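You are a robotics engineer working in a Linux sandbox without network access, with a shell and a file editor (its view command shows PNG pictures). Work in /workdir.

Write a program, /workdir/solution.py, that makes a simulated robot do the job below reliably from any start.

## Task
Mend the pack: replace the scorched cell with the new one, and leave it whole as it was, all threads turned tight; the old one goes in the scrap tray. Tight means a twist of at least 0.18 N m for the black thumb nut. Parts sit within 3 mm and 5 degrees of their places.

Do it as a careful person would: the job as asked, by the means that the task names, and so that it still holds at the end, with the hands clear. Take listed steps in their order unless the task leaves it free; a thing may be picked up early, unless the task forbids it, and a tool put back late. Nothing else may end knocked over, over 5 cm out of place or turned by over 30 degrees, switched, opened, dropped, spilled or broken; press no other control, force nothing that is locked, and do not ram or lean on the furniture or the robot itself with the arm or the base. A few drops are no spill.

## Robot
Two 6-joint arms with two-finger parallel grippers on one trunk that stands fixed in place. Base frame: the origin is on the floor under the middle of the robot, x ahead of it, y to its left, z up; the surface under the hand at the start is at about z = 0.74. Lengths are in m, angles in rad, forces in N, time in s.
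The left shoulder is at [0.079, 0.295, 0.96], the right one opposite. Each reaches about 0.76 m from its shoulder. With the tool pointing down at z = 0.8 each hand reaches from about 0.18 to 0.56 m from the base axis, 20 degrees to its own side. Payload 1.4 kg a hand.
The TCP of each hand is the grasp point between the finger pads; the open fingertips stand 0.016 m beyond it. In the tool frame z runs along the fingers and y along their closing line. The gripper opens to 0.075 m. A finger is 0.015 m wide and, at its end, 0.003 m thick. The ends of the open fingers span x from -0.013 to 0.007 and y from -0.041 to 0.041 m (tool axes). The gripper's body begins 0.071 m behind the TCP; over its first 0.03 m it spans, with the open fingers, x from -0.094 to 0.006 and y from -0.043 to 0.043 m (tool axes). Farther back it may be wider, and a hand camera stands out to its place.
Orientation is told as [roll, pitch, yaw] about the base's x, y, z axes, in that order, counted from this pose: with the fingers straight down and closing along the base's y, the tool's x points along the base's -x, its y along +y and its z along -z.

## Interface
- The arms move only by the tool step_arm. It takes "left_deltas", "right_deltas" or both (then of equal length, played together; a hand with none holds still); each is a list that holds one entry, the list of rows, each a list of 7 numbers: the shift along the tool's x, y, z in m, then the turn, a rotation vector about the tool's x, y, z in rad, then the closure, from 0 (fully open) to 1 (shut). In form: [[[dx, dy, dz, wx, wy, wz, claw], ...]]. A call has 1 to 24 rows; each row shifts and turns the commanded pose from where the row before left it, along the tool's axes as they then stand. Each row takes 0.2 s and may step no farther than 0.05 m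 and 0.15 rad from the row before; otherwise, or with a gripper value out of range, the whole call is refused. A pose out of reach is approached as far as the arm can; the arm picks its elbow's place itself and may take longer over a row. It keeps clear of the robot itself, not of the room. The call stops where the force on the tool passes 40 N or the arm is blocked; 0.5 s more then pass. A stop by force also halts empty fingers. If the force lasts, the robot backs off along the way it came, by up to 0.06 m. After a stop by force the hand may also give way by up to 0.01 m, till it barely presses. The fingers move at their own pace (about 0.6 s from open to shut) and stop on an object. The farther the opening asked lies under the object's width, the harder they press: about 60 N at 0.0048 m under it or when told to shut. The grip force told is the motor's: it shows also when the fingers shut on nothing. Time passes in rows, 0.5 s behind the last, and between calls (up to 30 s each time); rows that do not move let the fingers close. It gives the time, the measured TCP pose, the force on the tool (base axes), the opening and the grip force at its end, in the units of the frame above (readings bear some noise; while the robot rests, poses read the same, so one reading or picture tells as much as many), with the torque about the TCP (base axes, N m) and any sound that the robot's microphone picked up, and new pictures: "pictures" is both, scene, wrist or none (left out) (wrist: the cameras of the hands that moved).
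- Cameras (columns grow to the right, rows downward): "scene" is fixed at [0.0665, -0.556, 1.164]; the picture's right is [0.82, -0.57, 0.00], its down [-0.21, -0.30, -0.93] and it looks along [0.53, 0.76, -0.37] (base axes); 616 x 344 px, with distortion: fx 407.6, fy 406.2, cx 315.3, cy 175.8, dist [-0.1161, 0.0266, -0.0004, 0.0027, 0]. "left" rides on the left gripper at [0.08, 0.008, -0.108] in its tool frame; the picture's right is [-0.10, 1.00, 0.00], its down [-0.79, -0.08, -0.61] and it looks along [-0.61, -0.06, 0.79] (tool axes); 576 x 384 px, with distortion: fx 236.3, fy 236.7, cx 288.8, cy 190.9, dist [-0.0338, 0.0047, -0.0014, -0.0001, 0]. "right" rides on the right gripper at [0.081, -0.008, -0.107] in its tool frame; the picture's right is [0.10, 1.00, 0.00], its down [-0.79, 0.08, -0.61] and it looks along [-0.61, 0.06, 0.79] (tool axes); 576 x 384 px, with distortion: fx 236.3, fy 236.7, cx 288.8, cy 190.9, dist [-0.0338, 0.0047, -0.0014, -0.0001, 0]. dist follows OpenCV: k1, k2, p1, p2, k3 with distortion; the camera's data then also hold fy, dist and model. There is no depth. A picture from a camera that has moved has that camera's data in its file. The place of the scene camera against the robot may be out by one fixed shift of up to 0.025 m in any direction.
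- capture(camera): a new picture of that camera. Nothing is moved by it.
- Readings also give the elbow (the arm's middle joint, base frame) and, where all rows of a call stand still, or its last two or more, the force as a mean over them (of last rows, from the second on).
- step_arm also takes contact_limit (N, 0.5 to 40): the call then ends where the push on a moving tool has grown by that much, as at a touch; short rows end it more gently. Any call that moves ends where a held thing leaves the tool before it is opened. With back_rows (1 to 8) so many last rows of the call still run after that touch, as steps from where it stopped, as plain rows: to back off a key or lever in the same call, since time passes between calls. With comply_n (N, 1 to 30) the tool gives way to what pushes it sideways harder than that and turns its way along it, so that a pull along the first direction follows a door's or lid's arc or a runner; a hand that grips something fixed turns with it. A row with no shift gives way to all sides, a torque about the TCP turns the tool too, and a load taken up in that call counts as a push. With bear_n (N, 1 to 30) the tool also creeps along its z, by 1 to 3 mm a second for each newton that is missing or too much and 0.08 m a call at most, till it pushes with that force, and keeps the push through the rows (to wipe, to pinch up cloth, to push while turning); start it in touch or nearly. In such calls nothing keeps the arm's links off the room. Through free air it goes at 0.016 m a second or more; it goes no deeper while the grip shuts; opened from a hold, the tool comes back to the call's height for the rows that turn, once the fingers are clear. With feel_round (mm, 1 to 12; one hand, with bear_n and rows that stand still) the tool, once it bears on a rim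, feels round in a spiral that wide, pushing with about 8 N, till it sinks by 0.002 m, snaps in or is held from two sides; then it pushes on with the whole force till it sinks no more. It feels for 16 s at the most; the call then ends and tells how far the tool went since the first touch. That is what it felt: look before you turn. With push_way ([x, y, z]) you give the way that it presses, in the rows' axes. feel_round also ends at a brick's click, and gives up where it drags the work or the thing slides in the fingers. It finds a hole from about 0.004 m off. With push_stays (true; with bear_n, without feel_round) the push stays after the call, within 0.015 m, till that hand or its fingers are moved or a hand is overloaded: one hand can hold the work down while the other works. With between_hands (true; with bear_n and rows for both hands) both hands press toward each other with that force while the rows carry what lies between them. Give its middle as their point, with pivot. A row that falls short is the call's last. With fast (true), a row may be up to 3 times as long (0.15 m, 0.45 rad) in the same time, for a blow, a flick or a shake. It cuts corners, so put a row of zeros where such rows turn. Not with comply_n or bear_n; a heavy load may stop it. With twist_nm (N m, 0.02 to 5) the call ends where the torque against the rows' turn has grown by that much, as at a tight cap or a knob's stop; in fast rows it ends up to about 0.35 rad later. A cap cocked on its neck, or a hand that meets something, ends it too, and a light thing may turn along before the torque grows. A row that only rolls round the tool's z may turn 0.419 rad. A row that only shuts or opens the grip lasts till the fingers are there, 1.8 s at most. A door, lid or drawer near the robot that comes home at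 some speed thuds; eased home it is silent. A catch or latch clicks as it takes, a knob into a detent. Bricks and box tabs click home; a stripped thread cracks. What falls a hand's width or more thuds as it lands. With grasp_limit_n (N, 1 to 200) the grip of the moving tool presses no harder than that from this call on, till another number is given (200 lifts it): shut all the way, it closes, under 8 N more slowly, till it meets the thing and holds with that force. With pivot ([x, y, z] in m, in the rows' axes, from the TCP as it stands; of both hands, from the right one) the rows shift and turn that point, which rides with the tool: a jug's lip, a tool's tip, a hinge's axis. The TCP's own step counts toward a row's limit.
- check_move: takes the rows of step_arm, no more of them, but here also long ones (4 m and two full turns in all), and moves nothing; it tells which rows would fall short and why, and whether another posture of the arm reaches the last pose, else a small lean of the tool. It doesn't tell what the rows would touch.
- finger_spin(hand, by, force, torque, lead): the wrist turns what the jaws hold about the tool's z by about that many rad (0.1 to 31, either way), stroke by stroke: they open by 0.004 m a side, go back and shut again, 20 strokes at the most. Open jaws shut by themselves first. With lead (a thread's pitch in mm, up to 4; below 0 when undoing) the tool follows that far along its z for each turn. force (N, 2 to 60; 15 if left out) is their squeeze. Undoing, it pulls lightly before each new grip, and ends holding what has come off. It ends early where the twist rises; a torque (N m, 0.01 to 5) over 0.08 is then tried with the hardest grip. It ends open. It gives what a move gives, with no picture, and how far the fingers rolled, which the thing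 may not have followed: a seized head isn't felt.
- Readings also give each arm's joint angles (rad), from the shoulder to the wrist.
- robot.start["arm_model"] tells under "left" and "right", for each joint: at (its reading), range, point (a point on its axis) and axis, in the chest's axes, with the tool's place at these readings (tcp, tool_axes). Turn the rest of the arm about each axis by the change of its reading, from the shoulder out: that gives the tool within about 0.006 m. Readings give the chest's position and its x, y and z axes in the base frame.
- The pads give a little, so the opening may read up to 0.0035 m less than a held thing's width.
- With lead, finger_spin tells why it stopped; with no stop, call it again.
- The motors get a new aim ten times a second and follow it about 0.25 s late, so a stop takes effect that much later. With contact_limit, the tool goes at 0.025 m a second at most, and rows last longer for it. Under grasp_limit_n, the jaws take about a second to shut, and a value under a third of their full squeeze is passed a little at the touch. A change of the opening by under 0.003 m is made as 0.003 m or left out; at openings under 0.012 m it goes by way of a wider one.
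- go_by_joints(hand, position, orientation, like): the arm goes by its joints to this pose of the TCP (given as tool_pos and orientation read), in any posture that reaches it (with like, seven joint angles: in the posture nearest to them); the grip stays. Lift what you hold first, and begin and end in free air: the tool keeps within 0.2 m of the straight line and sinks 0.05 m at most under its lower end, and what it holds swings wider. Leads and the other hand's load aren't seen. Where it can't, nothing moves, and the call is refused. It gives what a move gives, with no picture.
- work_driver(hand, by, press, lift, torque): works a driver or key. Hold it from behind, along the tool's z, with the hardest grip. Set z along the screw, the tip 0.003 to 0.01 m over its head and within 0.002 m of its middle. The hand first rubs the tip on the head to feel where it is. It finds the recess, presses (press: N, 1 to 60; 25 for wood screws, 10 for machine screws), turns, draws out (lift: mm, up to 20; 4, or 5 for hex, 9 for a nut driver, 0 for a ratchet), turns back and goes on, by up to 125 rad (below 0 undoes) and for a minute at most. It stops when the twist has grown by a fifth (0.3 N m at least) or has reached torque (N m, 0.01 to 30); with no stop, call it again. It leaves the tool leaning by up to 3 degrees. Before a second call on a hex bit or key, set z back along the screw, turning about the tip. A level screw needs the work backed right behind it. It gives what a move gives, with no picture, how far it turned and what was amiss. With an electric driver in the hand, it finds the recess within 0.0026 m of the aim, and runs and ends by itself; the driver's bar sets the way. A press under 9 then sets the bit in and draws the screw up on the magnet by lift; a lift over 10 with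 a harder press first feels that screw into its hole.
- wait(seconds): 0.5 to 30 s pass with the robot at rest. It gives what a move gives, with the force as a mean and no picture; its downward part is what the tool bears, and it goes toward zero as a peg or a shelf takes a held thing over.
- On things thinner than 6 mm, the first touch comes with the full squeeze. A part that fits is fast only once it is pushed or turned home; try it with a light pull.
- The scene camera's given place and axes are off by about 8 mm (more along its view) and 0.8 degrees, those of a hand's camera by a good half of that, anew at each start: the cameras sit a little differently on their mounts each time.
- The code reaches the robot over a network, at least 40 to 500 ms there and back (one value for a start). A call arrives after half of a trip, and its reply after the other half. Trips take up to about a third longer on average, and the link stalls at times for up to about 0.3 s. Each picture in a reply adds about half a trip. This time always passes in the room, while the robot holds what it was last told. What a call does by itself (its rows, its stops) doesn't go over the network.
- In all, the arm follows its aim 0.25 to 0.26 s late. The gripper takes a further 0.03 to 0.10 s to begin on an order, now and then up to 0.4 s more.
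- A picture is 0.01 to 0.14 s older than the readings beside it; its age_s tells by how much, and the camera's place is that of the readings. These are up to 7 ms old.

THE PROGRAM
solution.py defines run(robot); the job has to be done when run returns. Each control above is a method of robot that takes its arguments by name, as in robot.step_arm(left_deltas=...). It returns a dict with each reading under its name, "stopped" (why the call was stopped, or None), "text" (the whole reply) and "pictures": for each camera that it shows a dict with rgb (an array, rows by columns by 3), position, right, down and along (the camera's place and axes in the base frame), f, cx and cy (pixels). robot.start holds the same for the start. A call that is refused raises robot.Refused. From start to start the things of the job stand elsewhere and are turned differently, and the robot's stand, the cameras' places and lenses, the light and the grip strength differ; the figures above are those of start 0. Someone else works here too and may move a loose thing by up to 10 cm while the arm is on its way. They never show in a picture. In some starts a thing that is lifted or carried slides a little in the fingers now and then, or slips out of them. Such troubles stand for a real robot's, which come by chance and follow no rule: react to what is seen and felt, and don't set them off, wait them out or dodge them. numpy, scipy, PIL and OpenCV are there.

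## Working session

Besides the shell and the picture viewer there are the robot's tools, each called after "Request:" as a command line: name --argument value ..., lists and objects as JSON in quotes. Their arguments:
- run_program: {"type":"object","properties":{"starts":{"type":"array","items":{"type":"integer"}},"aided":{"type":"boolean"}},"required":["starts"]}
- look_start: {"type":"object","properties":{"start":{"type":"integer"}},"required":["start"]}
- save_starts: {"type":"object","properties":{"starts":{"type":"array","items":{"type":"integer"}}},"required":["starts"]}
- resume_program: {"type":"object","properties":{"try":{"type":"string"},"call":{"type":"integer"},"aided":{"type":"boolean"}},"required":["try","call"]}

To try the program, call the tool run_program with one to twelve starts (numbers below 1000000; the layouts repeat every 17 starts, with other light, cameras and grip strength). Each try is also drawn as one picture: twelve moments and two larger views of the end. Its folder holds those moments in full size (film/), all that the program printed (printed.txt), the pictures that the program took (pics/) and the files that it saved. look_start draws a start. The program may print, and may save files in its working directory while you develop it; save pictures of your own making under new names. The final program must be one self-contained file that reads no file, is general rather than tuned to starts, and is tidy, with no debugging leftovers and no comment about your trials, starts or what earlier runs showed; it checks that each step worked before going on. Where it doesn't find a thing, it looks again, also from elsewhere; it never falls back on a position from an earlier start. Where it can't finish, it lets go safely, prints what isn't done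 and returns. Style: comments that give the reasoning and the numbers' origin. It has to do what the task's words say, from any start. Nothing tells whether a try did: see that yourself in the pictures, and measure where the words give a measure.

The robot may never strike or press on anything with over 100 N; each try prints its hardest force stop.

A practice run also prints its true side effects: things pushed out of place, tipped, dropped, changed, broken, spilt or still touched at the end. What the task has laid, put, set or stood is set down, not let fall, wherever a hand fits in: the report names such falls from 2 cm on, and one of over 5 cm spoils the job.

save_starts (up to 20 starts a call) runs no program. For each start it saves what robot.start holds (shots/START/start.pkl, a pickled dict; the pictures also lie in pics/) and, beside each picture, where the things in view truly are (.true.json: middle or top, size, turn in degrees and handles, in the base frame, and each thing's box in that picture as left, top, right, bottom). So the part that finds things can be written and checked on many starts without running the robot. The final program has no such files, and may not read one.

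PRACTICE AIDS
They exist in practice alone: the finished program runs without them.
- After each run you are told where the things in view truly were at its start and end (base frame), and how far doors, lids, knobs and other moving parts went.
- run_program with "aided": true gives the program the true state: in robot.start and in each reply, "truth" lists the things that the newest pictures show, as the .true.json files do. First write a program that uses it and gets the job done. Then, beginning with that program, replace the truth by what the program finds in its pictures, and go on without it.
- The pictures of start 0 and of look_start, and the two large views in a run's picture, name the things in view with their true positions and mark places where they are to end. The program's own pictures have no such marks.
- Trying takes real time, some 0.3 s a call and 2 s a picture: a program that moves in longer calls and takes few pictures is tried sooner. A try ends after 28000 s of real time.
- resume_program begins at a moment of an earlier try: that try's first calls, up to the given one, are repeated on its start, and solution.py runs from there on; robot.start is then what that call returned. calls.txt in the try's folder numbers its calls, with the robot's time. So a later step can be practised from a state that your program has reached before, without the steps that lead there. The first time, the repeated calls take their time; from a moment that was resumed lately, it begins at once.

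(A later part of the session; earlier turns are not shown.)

Request:
run_program --starts '[225,230,231,232,233,234,235,236,237,238]' --aided false

```text
start 225: the program ran to its end; ended at 1619 s after 824 calls; force stops 0; side effects: none; picture: runs/037_start225/film.png
truly, at the start (base frame, m): green cell middle [0.49, 0.11, 0.784], turned -90.0 degrees; green cell middle [0.49, 0.08, 0.784], turned -90.0 degrees; green cell middle [0.49, 0.05, 0.784], turned -90.0 degrees; new cell middle [0.395, 0.258, 0.772], turned -83.0 degrees; green cell middle [0.49, -0.01, 0.784], turned -90.0 degrees; pack cover middle [0.49, 0.05, 0.824], turned -90.0 degrees; black thumb nut middle [0.49, 0.137, 0.844], turned -90.0 degrees; black thumb nut middle [0.49, -0.037, 0.844], turned -90.0 degrees; scorched cell middle [0.49, 0.02, 0.784], turned -90.0 degrees; scrap top [0.49, -0.22, 0.744], turned -90.0 degrees; five-cell pack base middle [0.49, 0.05, 0.797], turned -90.0 degrees; scrap tray middle [0.49, -0.22, 0.757], turned -90.0 degrees
truly, at the end (base frame, m): pack cover middle [0.491, 0.051, 0.824], turned -90.0 degrees; black thumb nut middle [0.49, 0.137, 0.844], turned -50.0 degrees; black thumb nut middle [0.49, -0.037, 0.844], turned -156.0 degrees; scorched cell middle [0.491, -0.221, 0.776], turned -166.0 degrees; scrap top [0.49, -0.22, 0.744], turned -90.0 degrees; scrap tray middle [0.49, -0.22, 0.757], turned -90.0 degrees
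The pack is mended.

start 230: the program ran to its end; ended at 1939 s after 982 calls; force stops 7, the hardest at 40 N; side effects: none; picture: runs/037_start230/film.png
truly, at the start (base frame, m): green cell middle [0.54, 0.16, 0.784], turned -90.0 degrees; green cell middle [0.54, 0.13, 0.784], turned -90.0 degrees; green cell middle [0.54, 0.1, 0.784], turned -90.0 degrees; new cell middle [0.617, 0.264, 0.772], turned -48.0 degrees; green cell middle [0.54, 0.04, 0.784], turned -90.0 degrees; pack cover middle [0.54, 0.1, 0.824], turned -90.0 degrees; black thumb nut middle [0.54, 0.187, 0.844], turned -90.0 degrees; black thumb nut middle [0.54, 0.013, 0.844], turned -90.0 degrees; scorched cell middle [0.54, 0.07, 0.784], turned -90.0 degrees; scrap top [0.54, -0.17, 0.744], turned -90.0 degrees; five-cell pack base middle [0.54, 0.1, 0.797], turned -90.0 degrees; scrap tray middle [0.54, -0.17, 0.757], turned -90.0 degrees
truly, at the end (base frame, m): green cell middle [0.54, 0.16, 0.784], turned -90.0 degrees; green cell middle [0.54, 0.13, 0.784], turned -90.0 degrees; green cell middle [0.54, 0.1, 0.784], turned -90.0 degrees; new cell middle [0.539, 0.07, 0.784], turned -138.0 degrees; green cell middle [0.539, 0.04, 0.784], turned -90.0 degrees; pack cover middle [0.54, 0.1, 0.824], turned -91.0 degrees; black thumb nut middle [0.54, 0.187, 0.844], turned -135.0 degrees; black thumb nut middle [0.54, 0.013, 0.844], turned -114.0 degrees; scorched cell middle [0.54, -0.171, 0.776], turned -14.0 degrees; scrap top [0.54, -0.17, 0.744], turned -90.0 degrees
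While trying to put the scorched cell in the tray: the scrap tray isn't where it was.
While trying to put the scorched cell in the tray: the scrap tray isn't where it was.
While trying to screw on the right nut: the left arm was stopped: stopped in row 22 (left hand): the force on the tool passed its limit at 40 N (the readings are from after the stop); the commanded pose is now the measured one.
While trying to screw on the right nut: the left arm was stopped: stopped in row 2 (left hand): the force on the tool passed its limit at 40 N (the readings are from after the stop); the commanded pose is now the measured one.
While trying to screw on the right nut: the left arm was stopped: stopped in row 6 (left hand): the force on the tool passed its limit at 40 N (the readings are from after the stop); the commanded pose is now the measured one.
While trying to screw on the right nut: the left arm was stopped: stopped in row 2 (left hand): the force on the tool passed its limit at 40 N (the readings are from after the stop); the commanded pose is now the measured one.
While trying to screw on the right nut: the left arm was stopped: stopped in row 3 (left hand): the force on the tool passed its limit at 40 N (the readings are from after the stop); the commanded pose is now the measured one.
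While trying to screw on the right nut: the left arm was stopped: stopped in row 5 (left hand): the force on the tool passed its limit at 40 N (the readings are from after the stop); the commanded pose is now the measured one.
While trying to screw on the right nut: the left arm was stopped: stopped in row 4 (left hand): the force on the tool passed its limit at 40 N (the readings are from after the stop); the commanded pose is now the measured one.
The pack is mended.

start 231: the program ran to its end; ended at 1361 s after 582 calls; force stops 0; side effects: none; picture: runs/037_start231/film.png
truly, at the start (base frame, m): green cell middle [0.54, 0.16, 0.784], turned -90.0 degrees; green cell middle [0.54, 0.13, 0.784], turned -90.0 degrees; green cell middle [0.54, 0.1, 0.784], turned -90.0 degrees; new cell middle [0.631, 0.05, 0.772], turned 80.0 degrees; green cell middle [0.54, 0.04, 0.784], turned -90.0 degrees; pack cover middle [0.54, 0.1, 0.824], turned -90.0 degrees; black thumb nut middle [0.54, 0.187, 0.844], turned -90.0 degrees; black thumb nut middle [0.54, 0.013, 0.844], turned -90.0 degrees; scorched cell middle [0.54, 0.07, 0.784], turned -90.0 degrees; scrap top [0.54, -0.17, 0.744], turned -90.0 degrees; scrap tray middle [0.54, -0.17, 0.757], turned -90.0 degrees; five-cell pack base middle [0.54, 0.1, 0.797], turned -90.0 degrees
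truly, at the end (base frame, m): green cell middle [0.54, 0.16, 0.784], turned -90.0 degrees; green cell middle [0.54, 0.13, 0.784], turned -90.0 degrees; green cell middle [0.54, 0.1, 0.784], turned -90.0 degrees; new cell middle [0.54, 0.071, 0.784], turned 6.0 degrees; green cell middle [0.54, 0.04, 0.784], turned -90.0 degrees; contact strip middle [0.407, 0.124, 0.747], turned -90.0 degrees; pack cover middle [0.361, 0.1, 0.752], turned -90.0 degrees; black thumb nut middle [0.44, 0.25, 0.748], turned -90.0 degrees; black thumb nut middle [0.441, -0.06, 0.748], turned -52.0 degrees; scorched cell middle [0.524, -0.171, 0.776], turned 15.0 degrees; scrap top [0.54, -0.17, 0.744], turned -90.0 degrees
While trying to take off the contact strip: the fingers missed the contact strip.
While trying to put in the new cell: the scrap tray isn't where it was.
While trying to put in the contact strip: the contact strip isn't where it was.
While trying to put in the contact strip: no grasp brings the contact strip to its place.
While trying to put in the contact strip: no grasp brings the contact strip to its place.
While trying to put in the contact strip: no grasp brings the contact strip to its place.
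While trying to put in the contact strip: no grasp brings the contact strip to its place.
While trying to put in the contact strip: no grasp brings the contact strip to its place.
While trying to put in the contact strip: no grasp brings the contact strip to its place.
While trying to put in the contact strip: no grasp brings the contact strip to its place.
While trying to put in the contact strip: no grasp brings the contact strip to its place.
While trying to put in the contact strip: no grasp brings the contact strip to its place.
While trying to put in the contact strip: no grasp brings the contact strip to its place.
While trying to put in the contact strip: no grasp brings the contact strip to its place.
Stopped, as it went wrong twelve times. Not done: put in the contact strip; put in the cover; screw on the right nut; screw on the left nut; make sure that the first nut is still tight.

start 232: the program ran to its end; ended at 1627 s after 765 calls; force stops 0; side effects: none; picture: runs/037_start232/film.png
truly, at the start (base frame, m): green cell middle [0.49, 0.21, 0.784], turned -90.0 degrees; green cell middle [0.49, 0.18, 0.784], turned -90.0 degrees; green cell middle [0.49, 0.15, 0.784], turned -90.0 degrees; new cell middle [0.567, 0.35, 0.772], turned -56.0 degrees; green cell middle [0.49, 0.09, 0.784], turned -90.0 degrees; pack cover middle [0.49, 0.15, 0.824], turned -90.0 degrees; black thumb nut middle [0.49, 0.237, 0.844], turned -90.0 degrees; black thumb nut middle [0.49, 0.063, 0.844], turned -90.0 degrees; scorched cell middle [0.49, 0.12, 0.784], turned -90.0 degrees; scrap top [0.49, -0.12, 0.744], turned -90.0 degrees; five-cell pack base middle [0.49, 0.15, 0.797], turned -90.0 degrees; scrap tray middle [0.49, -0.12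, 0.757], turned -90.0 degrees
truly, at the end (base frame, m): green cell middle [0.49, 0.21, 0.784], turned -90.0 degrees; green cell middle [0.49, 0.18, 0.784], turned -90.0 degrees; green cell middle [0.49, 0.15, 0.784], turned -90.0 degrees; new cell middle [0.49, 0.12, 0.784], turned -144.0 degrees; green cell middle [0.49, 0.09, 0.784], turned -90.0 degrees; pack cover middle [0.49, 0.15, 0.824], turned -90.0 degrees; black thumb nut middle [0.49, 0.237, 0.844], turned -107.0 degrees; black thumb nut middle [0.49, 0.063, 0.844], turned -88.0 degrees; scorched cell middle [0.473, -0.082, 0.776], turned -59.0 degrees; scrap top [0.49, -0.12, 0.744], turned -90.0 degrees
The pack is mended.

start 233: the program ran to its end; ended at 1551 s after 796 calls; force stops 0; side effects: none; picture: runs/037_start233/film.png
truly, at the start (base frame, m): green cell middle [0.54, 0.26, 0.784], turned -90.0 degrees; green cell middle [0.54, 0.23, 0.784], turned -90.0 degrees; green cell middle [0.54, 0.2, 0.784], turned -90.0 degrees; new cell middle [0.627, 0.376, 0.772], turned -65.0 degrees; green cell middle [0.54, 0.14, 0.784], turned -90.0 degrees; pack cover middle [0.54, 0.2, 0.824], turned -90.0 degrees; black thumb nut middle [0.54, 0.287, 0.844], turned -90.0 degrees; black thumb nut middle [0.54, 0.113, 0.844], turned -90.0 degrees; scorched cell middle [0.54, 0.17, 0.784], turned -90.0 degrees; scrap top [0.54, -0.07, 0.744], turned -90.0 degrees; five-cell pack base middle [0.54, 0.2, 0.797], turned -90.0 degrees; scrap tray middle [0.54, -0.07, 0.757], turned -90.0 degrees
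truly, at the end (base frame, m): green cell middle [0.54, 0.26, 0.784], turned -90.0 degrees; green cell middle [0.54, 0.23, 0.784], turned -90.0 degrees; green cell middle [0.54, 0.2, 0.784], turned -90.0 degrees; new cell middle [0.54, 0.17, 0.784], turned -150.0 degrees; green cell middle [0.539, 0.14, 0.784], turned -90.0 degrees; pack cover middle [0.541, 0.201, 0.824], turned -90.0 degrees; black thumb nut middle [0.54, 0.287, 0.844], turned -122.0 degrees; black thumb nut middle [0.54, 0.113, 0.844], turned -95.0 degrees; scorched cell middle [0.52, -0.03, 0.776], turned -45.0 degrees
The pack is mended.

start 234: the program ran to its end; ended at 2483 s after 1137 calls; force stops 0; side effects: none; picture: runs/037_start234/film.png
truly, at the start (base frame, m): green cell middle [0.54, 0.16, 0.784], turned -90.0 degrees; green cell middle [0.54, 0.13, 0.784], turned -90.0 degrees; green cell middle [0.54, 0.1, 0.784], turned -90.0 degrees; new cell middle [0.481, 0.3, 0.772], turned -110.0 degrees; green cell middle [0.54, 0.04, 0.784], turned -90.0 degrees; pack cover middle [0.54, 0.1, 0.824], turned -90.0 degrees; black thumb nut middle [0.54, 0.187, 0.844], turned -90.0 degrees; black thumb nut middle [0.54, 0.013, 0.844], turned -90.0 degrees; scorched cell middle [0.54, 0.07, 0.784], turned -90.0 degrees; scrap top [0.54, -0.17, 0.744], turned -90.0 degrees; five-cell pack base middle [0.54, 0.1, 0.797], turned -90.0 degrees; scrap tray middle [0.54, -0.17, 0.757], turned -90.0 degrees
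truly, at the end (base frame, m): green cell middle [0.541, 0.16, 0.784], turned -90.0 degrees; green cell middle [0.54, 0.13, 0.784], turned -90.0 degrees; green cell middle [0.54, 0.1, 0.784], turned -90.0 degrees; new cell middle [0.541, 0.07, 0.784], turned 165.0 degrees; green cell middle [0.539, 0.04, 0.784], turned -90.0 degrees; pack cover middle [0.54, 0.1, 0.824], turned -90.0 degrees; black thumb nut middle [0.54, 0.187, 0.844], turned -80.0 degrees; black thumb nut middle [0.54, 0.013, 0.844], turned -119.0 degrees; scorched cell middle [0.54, -0.17, 0.776], turned -14.0 degrees; scrap top [0.54, -0.17, 0.744], turned -90.0 degrees
While trying to take off the right nut: the right nut isn't where it was.
While trying to take off the contact strip: the fingers missed the contact strip.
While trying to take off the contact strip: the fingers missed the contact strip.
The pack is mended.

start 235: the program ran to its end; ended at 1417 s after 713 calls; force stops 0; side effects: none; picture: runs/037_start235/film.png
truly, at the start (base frame, m): green cell middle [0.49, 0.21, 0.784], turned -90.0 degrees; green cell middle [0.49, 0.18, 0.784], turned -90.0 degrees; green cell middle [0.49, 0.15, 0.784], turned -90.0 degrees; new cell middle [0.376, 0.204, 0.772], turned 57.0 degrees; green cell middle [0.49, 0.09, 0.784], turned -90.0 degrees; pack cover middle [0.49, 0.15, 0.824], turned -90.0 degrees; black thumb nut middle [0.49, 0.237, 0.844], turned -90.0 degrees; black thumb nut middle [0.49, 0.063, 0.844], turned -90.0 degrees; scorched cell middle [0.49, 0.12, 0.784], turned -90.0 degrees; scrap top [0.49, -0.12, 0.744], turned -90.0 degrees; five-cell pack base middle [0.49, 0.15, 0.797], turned -90.0 degrees; scrap tray middle [0.49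, -0.12, 0.757], turned -90.0 degrees
truly, at the end (base frame, m): green cell middle [0.49, 0.21, 0.784], turned -90.0 degrees; green cell middle [0.49, 0.18, 0.784], turned -90.0 degrees; green cell middle [0.49, 0.15, 0.784], turned -90.0 degrees; new cell middle [0.491, 0.12, 0.784], turned -31.0 degrees; green cell middle [0.49, 0.09, 0.784], turned -90.0 degrees; pack cover middle [0.49, 0.15, 0.824], turned -91.0 degrees; black thumb nut middle [0.49, 0.237, 0.844], turned -114.0 degrees; black thumb nut middle [0.49, 0.063, 0.844], turned -87.0 degrees; scrap top [0.49, -0.12, 0.744], turned -90.0 degrees
While trying to screw on the right nut: the right nut isn't where it was.
The pack is mended.

start 236: the program ran to its end; ended at 1950 s after 923 calls; force stops 0; side effects: none; picture: runs/037_start236/film.png
truly, at the start (base frame, m): green cell middle [0.54, 0.16, 0.784], turned -90.0 degrees; green cell middle [0.54, 0.13, 0.784], turned -90.0 degrees; green cell middle [0.54, 0.1, 0.784], turned -90.0 degrees; new cell middle [0.406, 0.227, 0.772], turned -152.0 degrees; green cell middle [0.54, 0.04, 0.784], turned -90.0 degrees; pack cover middle [0.54, 0.1, 0.824], turned -90.0 degrees; black thumb nut middle [0.54, 0.187, 0.844], turned -90.0 degrees; black thumb nut middle [0.54, 0.013, 0.844], turned -90.0 degrees; scorched cell middle [0.54, 0.07, 0.784], turned -90.0 degrees; scrap top [0.54, -0.17, 0.744], turned -90.0 degrees; scrap tray middle [0.54, -0.17, 0.757], turned -90.0 degrees; five-cell pack base middle [0.54, 0.1, 0.797], turned -90.0 degrees
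truly, at the end (base frame, m): green cell middle [0.54, 0.16, 0.784], turned -90.0 degrees; green cell middle [0.54, 0.13, 0.784], turned -90.0 degrees; green cell middle [0.54, 0.1, 0.784], turned -90.0 degrees; new cell middle [0.54, 0.07, 0.784], turned 137.0 degrees; green cell middle [0.539, 0.04, 0.784], turned -90.0 degrees; pack cover middle [0.54, 0.101, 0.824], turned -90.0 degrees; black thumb nut middle [0.54, 0.187, 0.844], turned -148.0 degrees; black thumb nut middle [0.54, 0.013, 0.844], turned -83.0 degrees; scorched cell middle [0.54, -0.17, 0.776], turned -58.0 degrees; scrap top [0.54, -0.17, 0.744], turned -90.0 degrees
While trying to take off the contact strip: the contact strip slipped out of the fingers.
The pack is mended.

start 237: the program ran to its end; ended at 1598 s after 739 calls; force stops 0; side effects: none; picture: runs/037_start237/film.png
truly, at the start (base frame, m): green cell middle [0.49, 0.31, 0.784], turned -90.0 degrees; green cell middle [0.49, 0.28, 0.784], turned -90.0 degrees; green cell middle [0.49, 0.25, 0.784], turned -90.0 degrees; new cell middle [0.421, 0.403, 0.753], turned 41.0 degrees; pack cover middle [0.49, 0.25, 0.824], turned -90.0 degrees; black thumb nut middle [0.49, 0.337, 0.844], turned -90.0 degrees; black thumb nut middle [0.49, 0.163, 0.844], turned -90.0 degrees; scorched cell middle [0.49, 0.22, 0.784], turned -90.0 degrees; scrap top [0.49, -0.02, 0.744], turned -90.0 degrees; five-cell pack base middle [0.49, 0.25, 0.797], turned -90.0 degrees; scrap tray middle [0.49, -0.02, 0.757], turned -90.0 degrees
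truly, at the end (base frame, m): green cell middle [0.49, 0.31, 0.784], turned -90.0 degrees; green cell middle [0.49, 0.28, 0.784], turned -90.0 degrees; green cell middle [0.49, 0.25, 0.784], turned -90.0 degrees; new cell middle [0.49, 0.219, 0.784], turned -124.0 degrees; green cell middle [0.49, 0.189, 0.784], turned -90.0 degrees; pack cover middle [0.49, 0.25, 0.824], turned -90.0 degrees; black thumb nut middle [0.49, 0.337, 0.844], turned -113.0 degrees; black thumb nut middle [0.49, 0.163, 0.844], turned -112.0 degrees; scorched cell middle [0.471, 0.0, 0.776], turned 0.0 degrees; scrap top [0.49, -0.02, 0.744], turned -90.0 degrees; five-cell pack base middle [0.49, 0.25, 0.797], turned -90.0 degrees
The pack is mended.

start 238: the program ran to its end; ended at 2148 s after 903 calls; force stops 0; side effects: none; picture: runs/037_start238/film.png
truly, at the start (base frame, m): green cell middle [0.54, 0.16, 0.784], turned -90.0 degrees; green cell middle [0.54, 0.13, 0.784], turned -90.0 degrees; green cell middle [0.54, 0.1, 0.784], turned -90.0 degrees; new cell middle [0.616, 0.311, 0.772], turned -177.0 degrees; green cell middle [0.54, 0.04, 0.784], turned -90.0 degrees; pack cover middle [0.54, 0.1, 0.824], turned -90.0 degrees; black thumb nut middle [0.54, 0.187, 0.844], turned -90.0 degrees; black thumb nut middle [0.54, 0.013, 0.844], turned -90.0 degrees; scorched cell middle [0.54, 0.07, 0.784], turned -90.0 degrees; scrap top [0.54, -0.17, 0.744], turned -90.0 degrees; scrap tray middle [0.54, -0.17, 0.757], turned -90.0 degrees; five-cell pack base middle [0.54, 0.1, 0.797], turned -90.0 degrees
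truly, at the end (base frame, m): green cell middle [0.54, 0.16, 0.784], turned -90.0 degrees; green cell middle [0.54, 0.13, 0.784], turned -90.0 degrees; green cell middle [0.54, 0.101, 0.784], turned -90.0 degrees; new cell middle [0.54, 0.07, 0.784], turned 91.0 degrees; green cell middle [0.54, 0.04, 0.784], turned -90.0 degrees; pack cover middle [0.54, 0.101, 0.824], turned -90.0 degrees; black thumb nut middle [0.54, 0.187, 0.844], turned -107.0 degrees; black thumb nut middle [0.54, 0.013, 0.844], turned -94.0 degrees; scorched cell middle [0.524, -0.15, 0.776], turned -87.0 degrees; scrap top [0.54, -0.17, 0.744], turned -90.0 degrees
While trying to put the scorched cell in the tray: the scrap tray isn't where it was.
The pack is mended.
```

```bash
cd /workdir; cmp final.py solution.py && echo same; ls runs/037_start231 runs/037_start231/film; ls runs/037_start231/pics | wc -l; tail -40 runs/037_start231/calls.txt | cut -c1-260
```

```text
same
runs/037_start231:
calls.txt
film
film.png
pics
printed.txt
solution.py

runs/037_start231/film:
00_0s.png
01_41s.png
02_110s.png
03_157s.png
04_225s.png
05_327s.png
06_455s.png
07_637s.png
08_875s.png
09_1036s.png
10_1217s.png
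11_1361s.png
230
543 1301.4 s step_arm
544 1302.5 s step_arm
545 1304.5 s step_arm
546 1306.4 s step_arm
547 1307.4 s step_arm
548 1312.7 s step_arm
549 1313.8 s step_arm
550 1315.2 s step_arm
551 1316.7 s step_arm
552 1317.8 s step_arm
553 1319.3 s step_arm
554 1320.8 s step_arm
555 1321.9 s step_arm
556 1323.4 s step_arm
557 1324.8 s step_arm
558 1325.9 s step_arm
559 1327.4 s step_arm
560 1328.9 s step_arm
561 1330.0 s step_arm
562 1331.5 s step_arm
563 1333.0 s step_arm
564 1334.0 s step_arm
565 1335.5 s step_arm
566 1337.0 s step_arm
567 1338.1 s step_arm
568 1339.7 s step_arm
569 1341.2 s step_arm
570 1342.3 s step_arm
571 1343.8 s step_arm
572 1345.3 s step_arm
573 1346.3 s step_arm
574 1347.8 s step_arm
575 1349.3 s step_arm
576 1350.4 s step_arm
577 1351.9 s step_arm
578 1353.4 s step_arm
579 1354.5 s step_arm
580 1355.9 s step_arm
581 1359.4 s step_arm
582 1360.5 s step_arm
```

View /workdir/runs/037_start231/film.png

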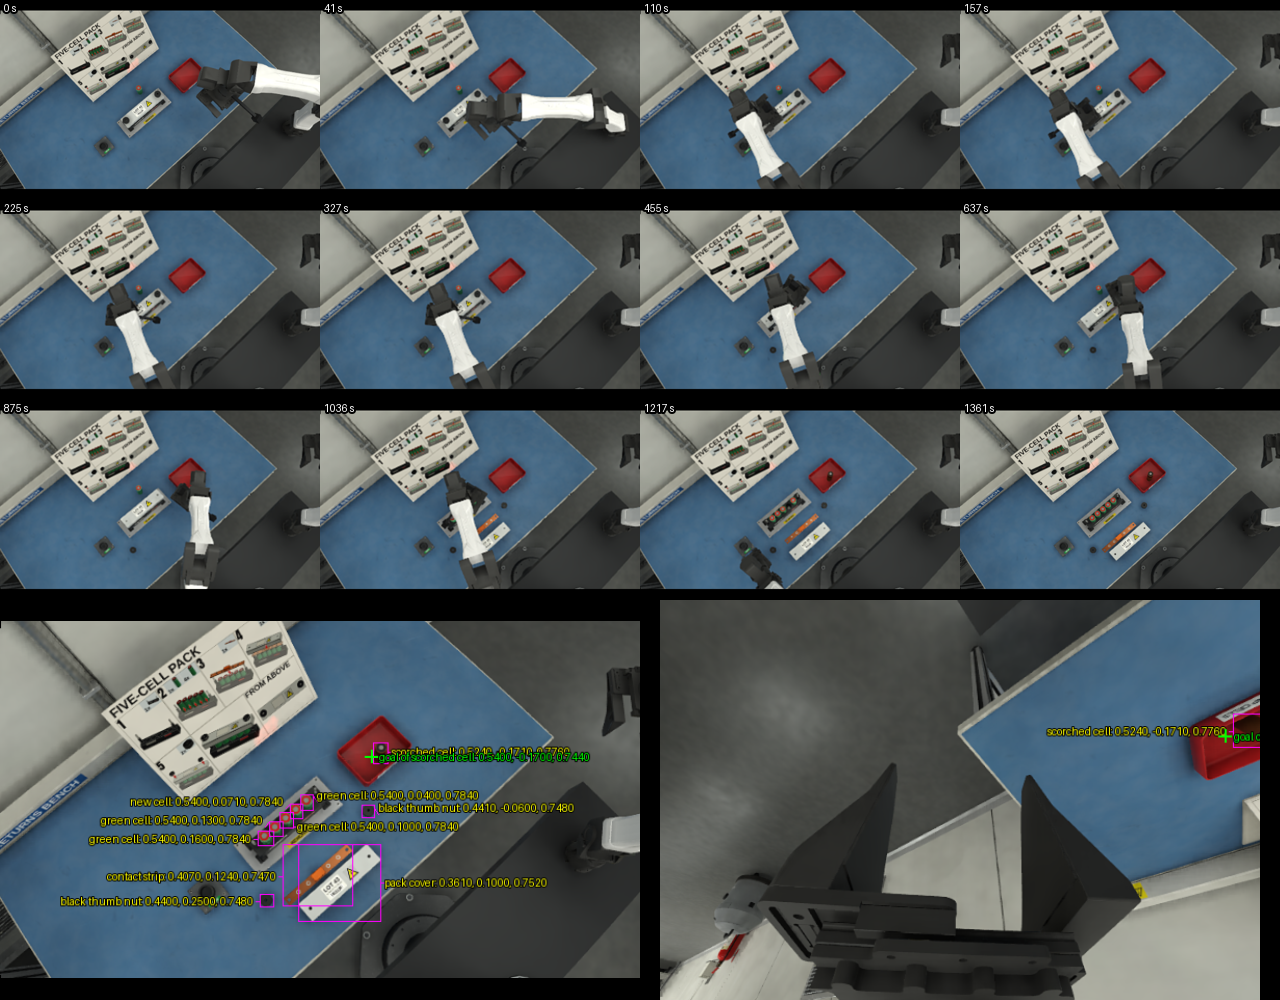

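```bash
cd /workdir; cat src/e_bench.py
```

```text
# ---------------------------------------------------------------- knowing the bench

class Thing:
    """A body and what is known of it. Its pose is told in the bench frame, or in its holder's tool frame.

    seat: its place in the pack. While it is seated there, it is a landmark.
    nook: where on the mat it is best put aside. berth: the place there that the others leave to it, if any.
    grasp: the tool's pose on it when the jaws shut. taken: its pose in the jaws since then, or since it last slid.
    """

    def __init__(self, name, shape, seat=None, nook=(-100, 100)):
        self.name, self.shape, self.seat, self.nook = name, shape, seat, np.array(nook) * MM
        self.pose, self.floor = seat, 0 if seat is None else seat[2, 3]
        self.seated, self.missing = seat is not None, seat is None
        self.holder = self.grasp = self.taken = self.berth = None

    @property
    def middle(self):
        return apply(self.pose, self.shape.middle)

    def guess(self, shift, angle):
        """Its likely pose on its floor, and the covariance of that for this leeway in mm and degrees."""
        place, firm = self.shape.laid(self.pose, self.floor), 0.7
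        change = log(inv(self.pose) @ place)
        if norm(change[:3]) > 5 * MM or norm(change[3:]) > 8 * DEG:  # it is leaning on something
            place, firm = self.pose, 3
        return place, self.doubt(inv(place) @ pose(self.middle), spread((shift, shift, firm), (firm, firm, angle)))

    def doubt(self, frame, covariance):
        """A covariance, told about a frame in the thing's own, in its own axes. A round thing's spin is left alone."""
        carry = adjoint(frame)
        carry[5] *= not self.shape.is_round
        return carry @ covariance @ carry.T


class Relief:
    """How high these things stand over each cell of the bench."""

    CELL, HALF = 2.5 * MM, 240
    FLOOR = np.stack(np.meshgrid(*[np.arange(-HALF, HALF + 1) * CELL] * 2, [0], indexing="ij"), axis=-1)[:, :, 0]

    def __init__(self, things):
        points = np.vstack([apply(thing.pose, thing.shape.points) for thing in things])
        self.heights, self.widened = np.zeros(self.FLOOR.shape[:2], np.float32), {}
        np.maximum.at(self.heights, self.cells(points), points[:, 2])

    @staticmethod
    def spots(step, reach):
        """A grid of points on the mat, as far out along x and y as `reach`."""
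        return np.stack(np.meshgrid(*(np.arange(-end, end, step) for end in reach), 0.0), axis=-1).reshape(-1, 3)

    @classmethod
    def cells(cls, points):
        at = np.clip(np.rint(points[..., :2] / cls.CELL).astype(int) + cls.HALF, 0, 2 * cls.HALF)
        return at[..., 0], at[..., 1]

    def within(self, margin):
        """The greatest height within this margin of each cell."""
        if margin not in self.widened:
            disc = cv2.getStructuringElement(cv2.MORPH_ELLIPSE, (2 * round(margin / self.CELL) + 1,) * 2)
            self.widened[margin] = cv2.dilate(self.heights, disc)
        return self.widened[margin]

    def gap(self, frames, points, margin, floor=0):
        """For each frame, the least height of its points over whatever stands within the margin."""
        heights = np.maximum(self.within(margin), floor)

        def least(some):
            moved = apply(some, points)
            return (moved[..., 2] - heights[self.cells(moved)]).min(-1)

        return in_batches(least, frames)


def finger_points(opening):
    return np.vstack([FINGER_POINTS[side] + side * opening / 2 * Y for side in (-1, 1)])


def arch(heights):
    """The lowest arch over a row of heights."""
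    ramps = 0.05 * np.linspace(-1, 1, 101)[:, None] ** 3 * np.arange(len(heights))
    return ((heights - ramps).max(1, keepdims=True) + ramps).min(0)


# The left hand's lookouts (x, y, z in mm, yaw and tilt in degrees); the right one's are their mirror images.
# Between them they show the mat all round the pack, and they turn each joint far enough to tell its errors.
LOOKOUTS = ((-130, 20, 200, 0, 5), (-70, -110, 190, -15, 30), (-10, 90, 180, -85, 22), (-70, 170, 180, 30, 15))
FAR_LOOKOUTS = ((-170, 250, 200, 0, 0), (20, 290, 180, -70, 15), (-200, -100, 200, -30, 0), (20, -60, 180, -75, 35))
# These are told in the base frame. They stay over the bench's near edge and well above the pack's height.
FIRST_VIEWS = tuple((260, y, 1020, yaw, tilt) for y, yaw, tilt in
                    ((140, -10, 25), (80, -35, 25), (250, -30, 20), (140, 25, 25), (100, 0, 10), (0, -20, 20)))
SIGHTED = 0.28  # the merit from which a sighting counts; a thing in plain view gets 0.35 to 0.8


class Bench:
    """What is on the bench, kept up to date from the hands' pictures, and safe ways for the hands over it."""

    def __init__(self, robot):
        self.arms = [Arm(robot, "left"), Arm(robot, "right")]
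        self.fixture, self.base = Thing("fixture", FIXTURE, pose()), Thing("base", BASE, pose())
        self.cells = [Thing("cell", GOOD_CELL, pose((0, y * MM, CELL_SEAT))) for y in SOCKETS]
        self.strip = Thing("contact strip", STRIP, up(STRIP_SEAT), (-100, 0))
        self.cover = Thing("cover", COVER, up(COVER_SEAT), (-170, 0))
        self.nuts = [Thing(side + " nut", NUT, pose((0, y * MM, NUT_SEAT)), (-100, 1.7 * y))
                     for side, y in zip(("left", "right"), STUDS)]
        self.tray, self.new_cell = Thing("scrap tray", TRAY), Thing("new cell", GOOD_CELL)
        self.leaflet, self.holder = Thing("leaflet", LEAFLET), Thing("cell holder", HOLDER)
        self.scenery = self.leaflet, self.holder  # only to be kept clear of
        self.things = [self.fixture, self.base, *self.cells, self.strip, self.cover, *self.nuts,
                       *self.scenery, self.tray, self.new_cell]
        self.bare = np.zeros(Relief.FLOOR.shape[:2], bool)  # where the mat showed when last seen
        self.arm, self.sight = self.arms[0], None  # the arm at work, and its last picture

    def relief(self, without=None):
        return Relief([thing for thing in self.things if not (thing.missing or thing.holder or thing is without)])

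    # ------------------------------------------------------------ looking

    def bodies(self, sought):
        """The known things, and them and the hand as bodies; those in `sought` numbered, at the poses it gives."""
        arm, numbers = self.arm, {thing: k + 1 for k, thing in enumerate(sought)}
        things = [thing for thing in self.things
                  if thing in sought or not thing.missing and thing.holder in (None, arm)]
        bodies = []
        for thing in things:
            place, rides = sought[thing][0] if thing in sought else thing.pose, thing.holder is arm
            number = numbers.get(thing, 0 if thing.seated else None)
            bodies.append(Body(thing.shape.solids, inv(arm.mount) @ place if rides else place, rides, number))
        return things, bodies + arm.hand() + [Body(MAT, pose(), False, None)]

    def fit(self, picture, sought, unsteady=0):
        """Fits the view, and the things in `sought`, which gives a pose and a covariance for each."""
        view, doubt, _ = self.arm.view()
        # The bench frame goes with the pack's base. That has some play on its fixture, and the cover has on the base.
        loose = {self.fixture: (pose(), spread((0.5, 0.5, 0.2), (0.1, 0.1, 0.2)) + unsteady)}
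        if self.cover.seated and self.cover not in sought:
            loose[self.cover] = self.cover.seat, spread((0.7, 0.7, 0.3), (0.15, 0.6, 0.4))
        sought = {**sought, **loose}
        return Fit(picture, view, self.bodies(sought)[1], [doubt + unsteady] + [doubt for _, doubt in sought.values()])

    def fit_with_held(self, picture, sought):
        """Fits these things and the held part, with ever more leeway for that until its outline is found."""
        part, number, best = self.arm.held, len(sought) + 1, None
        for shift, angle in ((0.6, 1), (4, 7), (9, 20)):
            # The jaws leave it free to slide and turn in their own plane only.
            leeway = spread((shift, 0.4, shift), (0.7 + angle / 8, angle, 0.7 + angle / 8))
            doubt = part.doubt(inv(part.taken) @ pose(GRIP), leeway)
            fit = self.fit(picture, {**sought, part: (part.taken, doubt)})
            slid = fit.shift[6 * number:6 * number + 6]
            strained = slid @ np.linalg.pinv(doubt, hermitian=True) @ slid > 12
            merit = fit.quality(number) - 0.1 * strained - 0.02 * shift
            if best is None or merit > best[0]:
                best = merit, fit, shift
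            if merit > 0.65 and not strained:
                break
        merit, fit, shift = best
        if merit > 0.3:
            part.pose = self.arm.mount @ fit.pose(number)
            part.taken = part.pose if shift > 1 else part.taken
        return fit

    def look(self, thing=None, shift=2, angle=2, in_jaws=False):
        """Takes a picture and learns all it can from it. Returns whether `thing` is within this leeway of its place."""
        arm = self.arm
        sought = {thing: thing.guess(shift, angle)} if thing else {}
        for _ in range(3):
            picture = arm.picture()
            fit = self.fit_with_held(picture, sought) if arm.held else self.fit(picture, sought)
            if thing and not fit.shows(1, in_jaws):
                thing.missing = True
                fit = self.fit(picture, {})
            elif thing:
                thing.pose, thing.missing = fit.pose(1), False
            if fit.is_sound():
                arm.learn(fit.shift[:6], fit.doubt[:6, :6])
                break
            arm.play(arm.pause(4))  # the hand may still be creeping to where the readings put it
        things, bodies = self.bodies({})
        self.sight = Sight(picture, arm.view()[0], bodies)
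        if fit.is_sound():
            self.take_stock(things, len(bodies) - 1, thing)
        return thing is not None and not thing.missing

    def take_stock(self, things, mat_index, checked):
        """Notes where the last sight shows bare mat, and misses the loose things in whose places it does."""
        sight = self.sight
        for index, thing in enumerate(things):
            own = (sight.owner == index) & (sight.depth > 0)
            loose = not (thing.seated or thing.holder or thing is checked)
            if loose and own.sum() >= 15 and sight.mat[own].mean() > 0.65:
                thing.missing = True
        near_mat = (sight.owner == mat_index) & (sight.depth > 0) & (sight.depth < 0.5)
        in_sight = cv2.erode(near_mat.astype(np.uint8), np.ones((5, 5)))
        at, seen = sight.find(Relief.FLOOR)
        self.bare = np.where(seen & (in_sight[at] > 0), sight.mat[at], self.bare)

    def spot(self, thing, sight=None, beat=SIGHTED):
        """Searches a picture, by default the last, for a thing. A sighting counts if its merit beats the one given.

        Returns the merit: the likeness in colour times the share of outline found, less for a far or partial view.
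        """
        sight, shape, was_missing = sight or self.sight, thing.shape, thing.missing
        thing.missing = True
        others = sight.hand + [body._replace(number=None) for body in self.bodies({})[1] if not body.rides]
        sight, thing.missing = Sight(sight.picture, sight.view, others), was_missing
        spots = Relief.spots(max(shape.size / 20, 5 * MM), (0.35, 0.6))
        spots[:, 2] = self.relief(thing).within(Relief.CELL)[Relief.cells(spots)]
        guesses = sight.scan(shape, spots[spots[:, 2] < 0.1], np.arange(0, 360, 15) * DEG)
        if thing in (self.strip, self.cover):  # their two ends look alike, and a fall hardly turns them round
            guesses = [guess @ turn(np.pi * (guess[:3, 0] @ thing.pose[:3, 0] < 0)) for guess in guesses]
        # What slips from the fingers may also have stayed where it was, or have dropped into its seat.
        for guess in guesses + [place for place in (thing.pose, thing.seat) if place is not None]:
            shift = 2 + shape.size / MM / 40
            leeway = spread((shift, shift, 1.5), (1.5, 1.5, 5))
            doubts = [spread(0.01, 0.01), thing.doubt(inv(guess) @ pose(apply(guess, shape.middle)), leeway)]
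            fit = Fit(sight.picture, sight.view, others + [Body(shape.solids, guess, False, 1)], doubts)
            place = max((fit.pose(1) @ flip for flip in shape.flips), key=lambda place: sight.agreement(shape, place))
            merit = sight.likeness(shape, place, pose()[None])[0] * fit.found[1] / (fit.due[1] + 15)
            if fit.shows(1) and merit > beat:
                beat, thing.pose, thing.missing = merit, place, False
                thing.floor = apply(guess, shape.points)[:, 2].min()
        return beat

    def go_to(self, lookout, frame=pose()):
        x, y, z, yaw, tilt = lookout
        side = self.arm.side
        self.travel(frame @ tool_pose(np.array([x, side * y, z]) * MM, side * yaw * DEG, tilt * DEG), roughly=True)
        if self.arm.claw and not self.arm.held:
            self.arm.play(self.arm.pause(1, OPEN))

    def visit(self, lookout):
        self.go_to(lookout)
        self.look()
        return self.sight

    def find(self, thing):
        """Searches for a missing thing: from where the hand is, then from both hands' lookouts, nearest first."""
        self.travel(self.arm.tool, roughly=True)
        self.look()
        last = thing.nook if thing.pose is None else thing.middle[:2]
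        for arm in sorted(self.arms, key=lambda arm: arm is not self.arm):
            mirrored = last * [1, arm.side] / MM
            for lookout in sorted(LOOKOUTS + FAR_LOOKOUTS, key=lambda at: norm(at[:2] - mirrored)):
                self.spot(thing)
                if not thing.missing:
                    return
                self.use(arm)
                self.visit(lookout)
        self.spot(thing)
        if thing.missing:
            raise Unfinished(f"the {thing.name} is nowhere to be seen")

    def lost(self):
        return [thing for thing in self.things if thing.missing and thing not in self.scenery]

    def find_pack(self, pack):
        """Searches the present view for the whole pack, and ties this arm's bench frame to it."""
        arm = self.arm
        picture, view = arm.picture(), arm.view()[0]
        # Until then the camera's pitch is off by some degrees, so the pack may seem to hover or to be sunk.
        others = arm.hand() + [Body(MAT, up(-0.1), False, None)]
        spots = Relief.spots(12.5 * MM, (0.25, 0.4))
        guesses = Sight(picture, view, others).scan(pack, spots, np.arange(-80, 81, 10) * DEG, rise=20 * MM)
        doubts = [spread(0.01, 0.01), spread((6, 6, 10), 4)]
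        fits = [Fit(picture, view, others + [Body(pack.solids, guess, False, 1)], doubts) for guess in guesses]
        fits = [fit for fit in fits if fit.quality(1) > 0.6 and fit.found[1] > 100]
        if fits:
            arm.tie(view @ max(fits, key=lambda fit: fit.quality(1)).pose(1))
        return bool(fits)

    def find_leaflet(self, sights):
        """Places the leaflet behind the pack so that these pictures show the mat before its foot, and not on it."""
        slope = np.tan(60 * DEG)
        points = np.array([(x, y, max(x, 0) * slope) for x in (-20, -6, 4, 12) for y in range(-200, 201, 25)]) * MM
        grid = np.stack(np.meshgrid(np.arange(60, 280, 6), np.arange(-300, 301, 15), 0), axis=-1).reshape(-1, 1, 3)
        places = (pose(grid * MM) @ turn(np.arange(-30, 31, 3) * DEG)).reshape(-1, 4, 4)

        def votes(some):
            """How many points, in all pictures, speak for and against each of these places."""
            found = [(sight, *sight.find(apply(some, points))) for sight in sights]
            fits = np.array([seen * np.where(sight.mat[at] == (points[:, 0] < 0), 1, -1) for sight, at, seen in found])
            return (fits > 0).sum((0, 2)), (fits < 0).sum((0, 2))

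        best = places[in_batches(lambda some: np.dot([1, -2], votes(some)), places).argmax()]
        right, wrong = votes(best[None])
        if right[0] > 4 * wrong[0]:
            self.leaflet.pose, self.leaflet.missing = best, False

    def survey(self):
        """Finds the pack from afar, has each arm find its fingers and the pack from near, and searches the bench."""
        pack = Shape([solid.moved(thing.pose) for thing in self.things if thing.seated for solid in thing.shape.solids])
        left, right = self.arms
        self.use(left)
        for view in FIRST_VIEWS:
            self.go_to(view, inv(left.bench))
            if self.find_pack(pack):
                break
        else:
            raise Unfinished("the pack is nowhere to be seen")
        right.bench, sights = left.bench, []
        for arm in self.arms:
            self.use(arm)
            for lookout in LOOKOUTS + FAR_LOOKOUTS:
                self.go_to(lookout)
                if arm.find_fingers() and self.find_pack(pack):
                    break
            else:
                raise Unfinished(f"the {arm.name} hand doesn't see its fingers and the pack")
            sights += [self.visit(lookout) for lookout in LOOKOUTS]
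        self.find_leaflet(sights)
        for thing in (self.holder, self.tray, self.new_cell):
            merit = SIGHTED
            for sight in sights:
                merit = self.spot(thing, sight, merit)

    # ------------------------------------------------------------ travelling

    def use(self, arm):
        """Puts this arm to work, and the other out of its way."""
        for other in self.arms:
            if other is not arm and np.abs(other.joints - other.home).max() > 0.1:
                self.route(other, other.home)
        self.arm = arm

    def travel(self, goal, roughly=False):
        """Takes the hand to the lowest safe place straight over a goal; with `roughly`, over the nearest in reach."""
        end, room = self.arm.solve(goal, spare=0.12 * roughly)
        if room < 0 and not roughly:
            raise Mishap(f"a pose is out of the {self.arm.name} arm's reach")
        self.route(self.arm, end)

    def route(self, arm, end):
        """Goes straight up, and along the joints' direct way to these readings, arched over what is in the way."""
        relief = self.relief()
        load = [apply(arm.held.pose, arm.held.shape.sparse)] if arm.held else []
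        points = np.vstack([finger_points(arm.width), BODY_POINTS, *load])
        path = np.linspace(arm.joints, end, 40)
        direct = poses = arm.true_pose(path)[0]
        lift = np.zeros(len(path))
        for _ in range(6):
            # It stays 12 mm above a cell's height everywhere, since a loose thing may have been moved.
            short = 12 * MM - relief.gap(poses, points, 15 * MM, floor=65 * MM)
            if short.max() < 3 * MM:
                break
            lift = arch(np.maximum(lift + short, 0))
            path = arm.solve(up(lift) @ direct, path)[0]
            poses = arm.true_pose(path)[0]
        else:
            raise Mishap(f"the {arm.name} arm has no clear way")
        # The arm trails its aim by a quarter of a second: a row at rest keeps it from cutting the corner.
        rows = arm.rows_by_joints(path[:1], 0.02) + arm.pause() if lift[0] > 3 * MM else []
        arm.play(rows + arm.rows_by_joints(path, 0.03 if arm.held else 0.04))
        arm.wound[:] = 0
        arm.correct(poses[-1], 0.4)
        arm.wound[:] = 0
```

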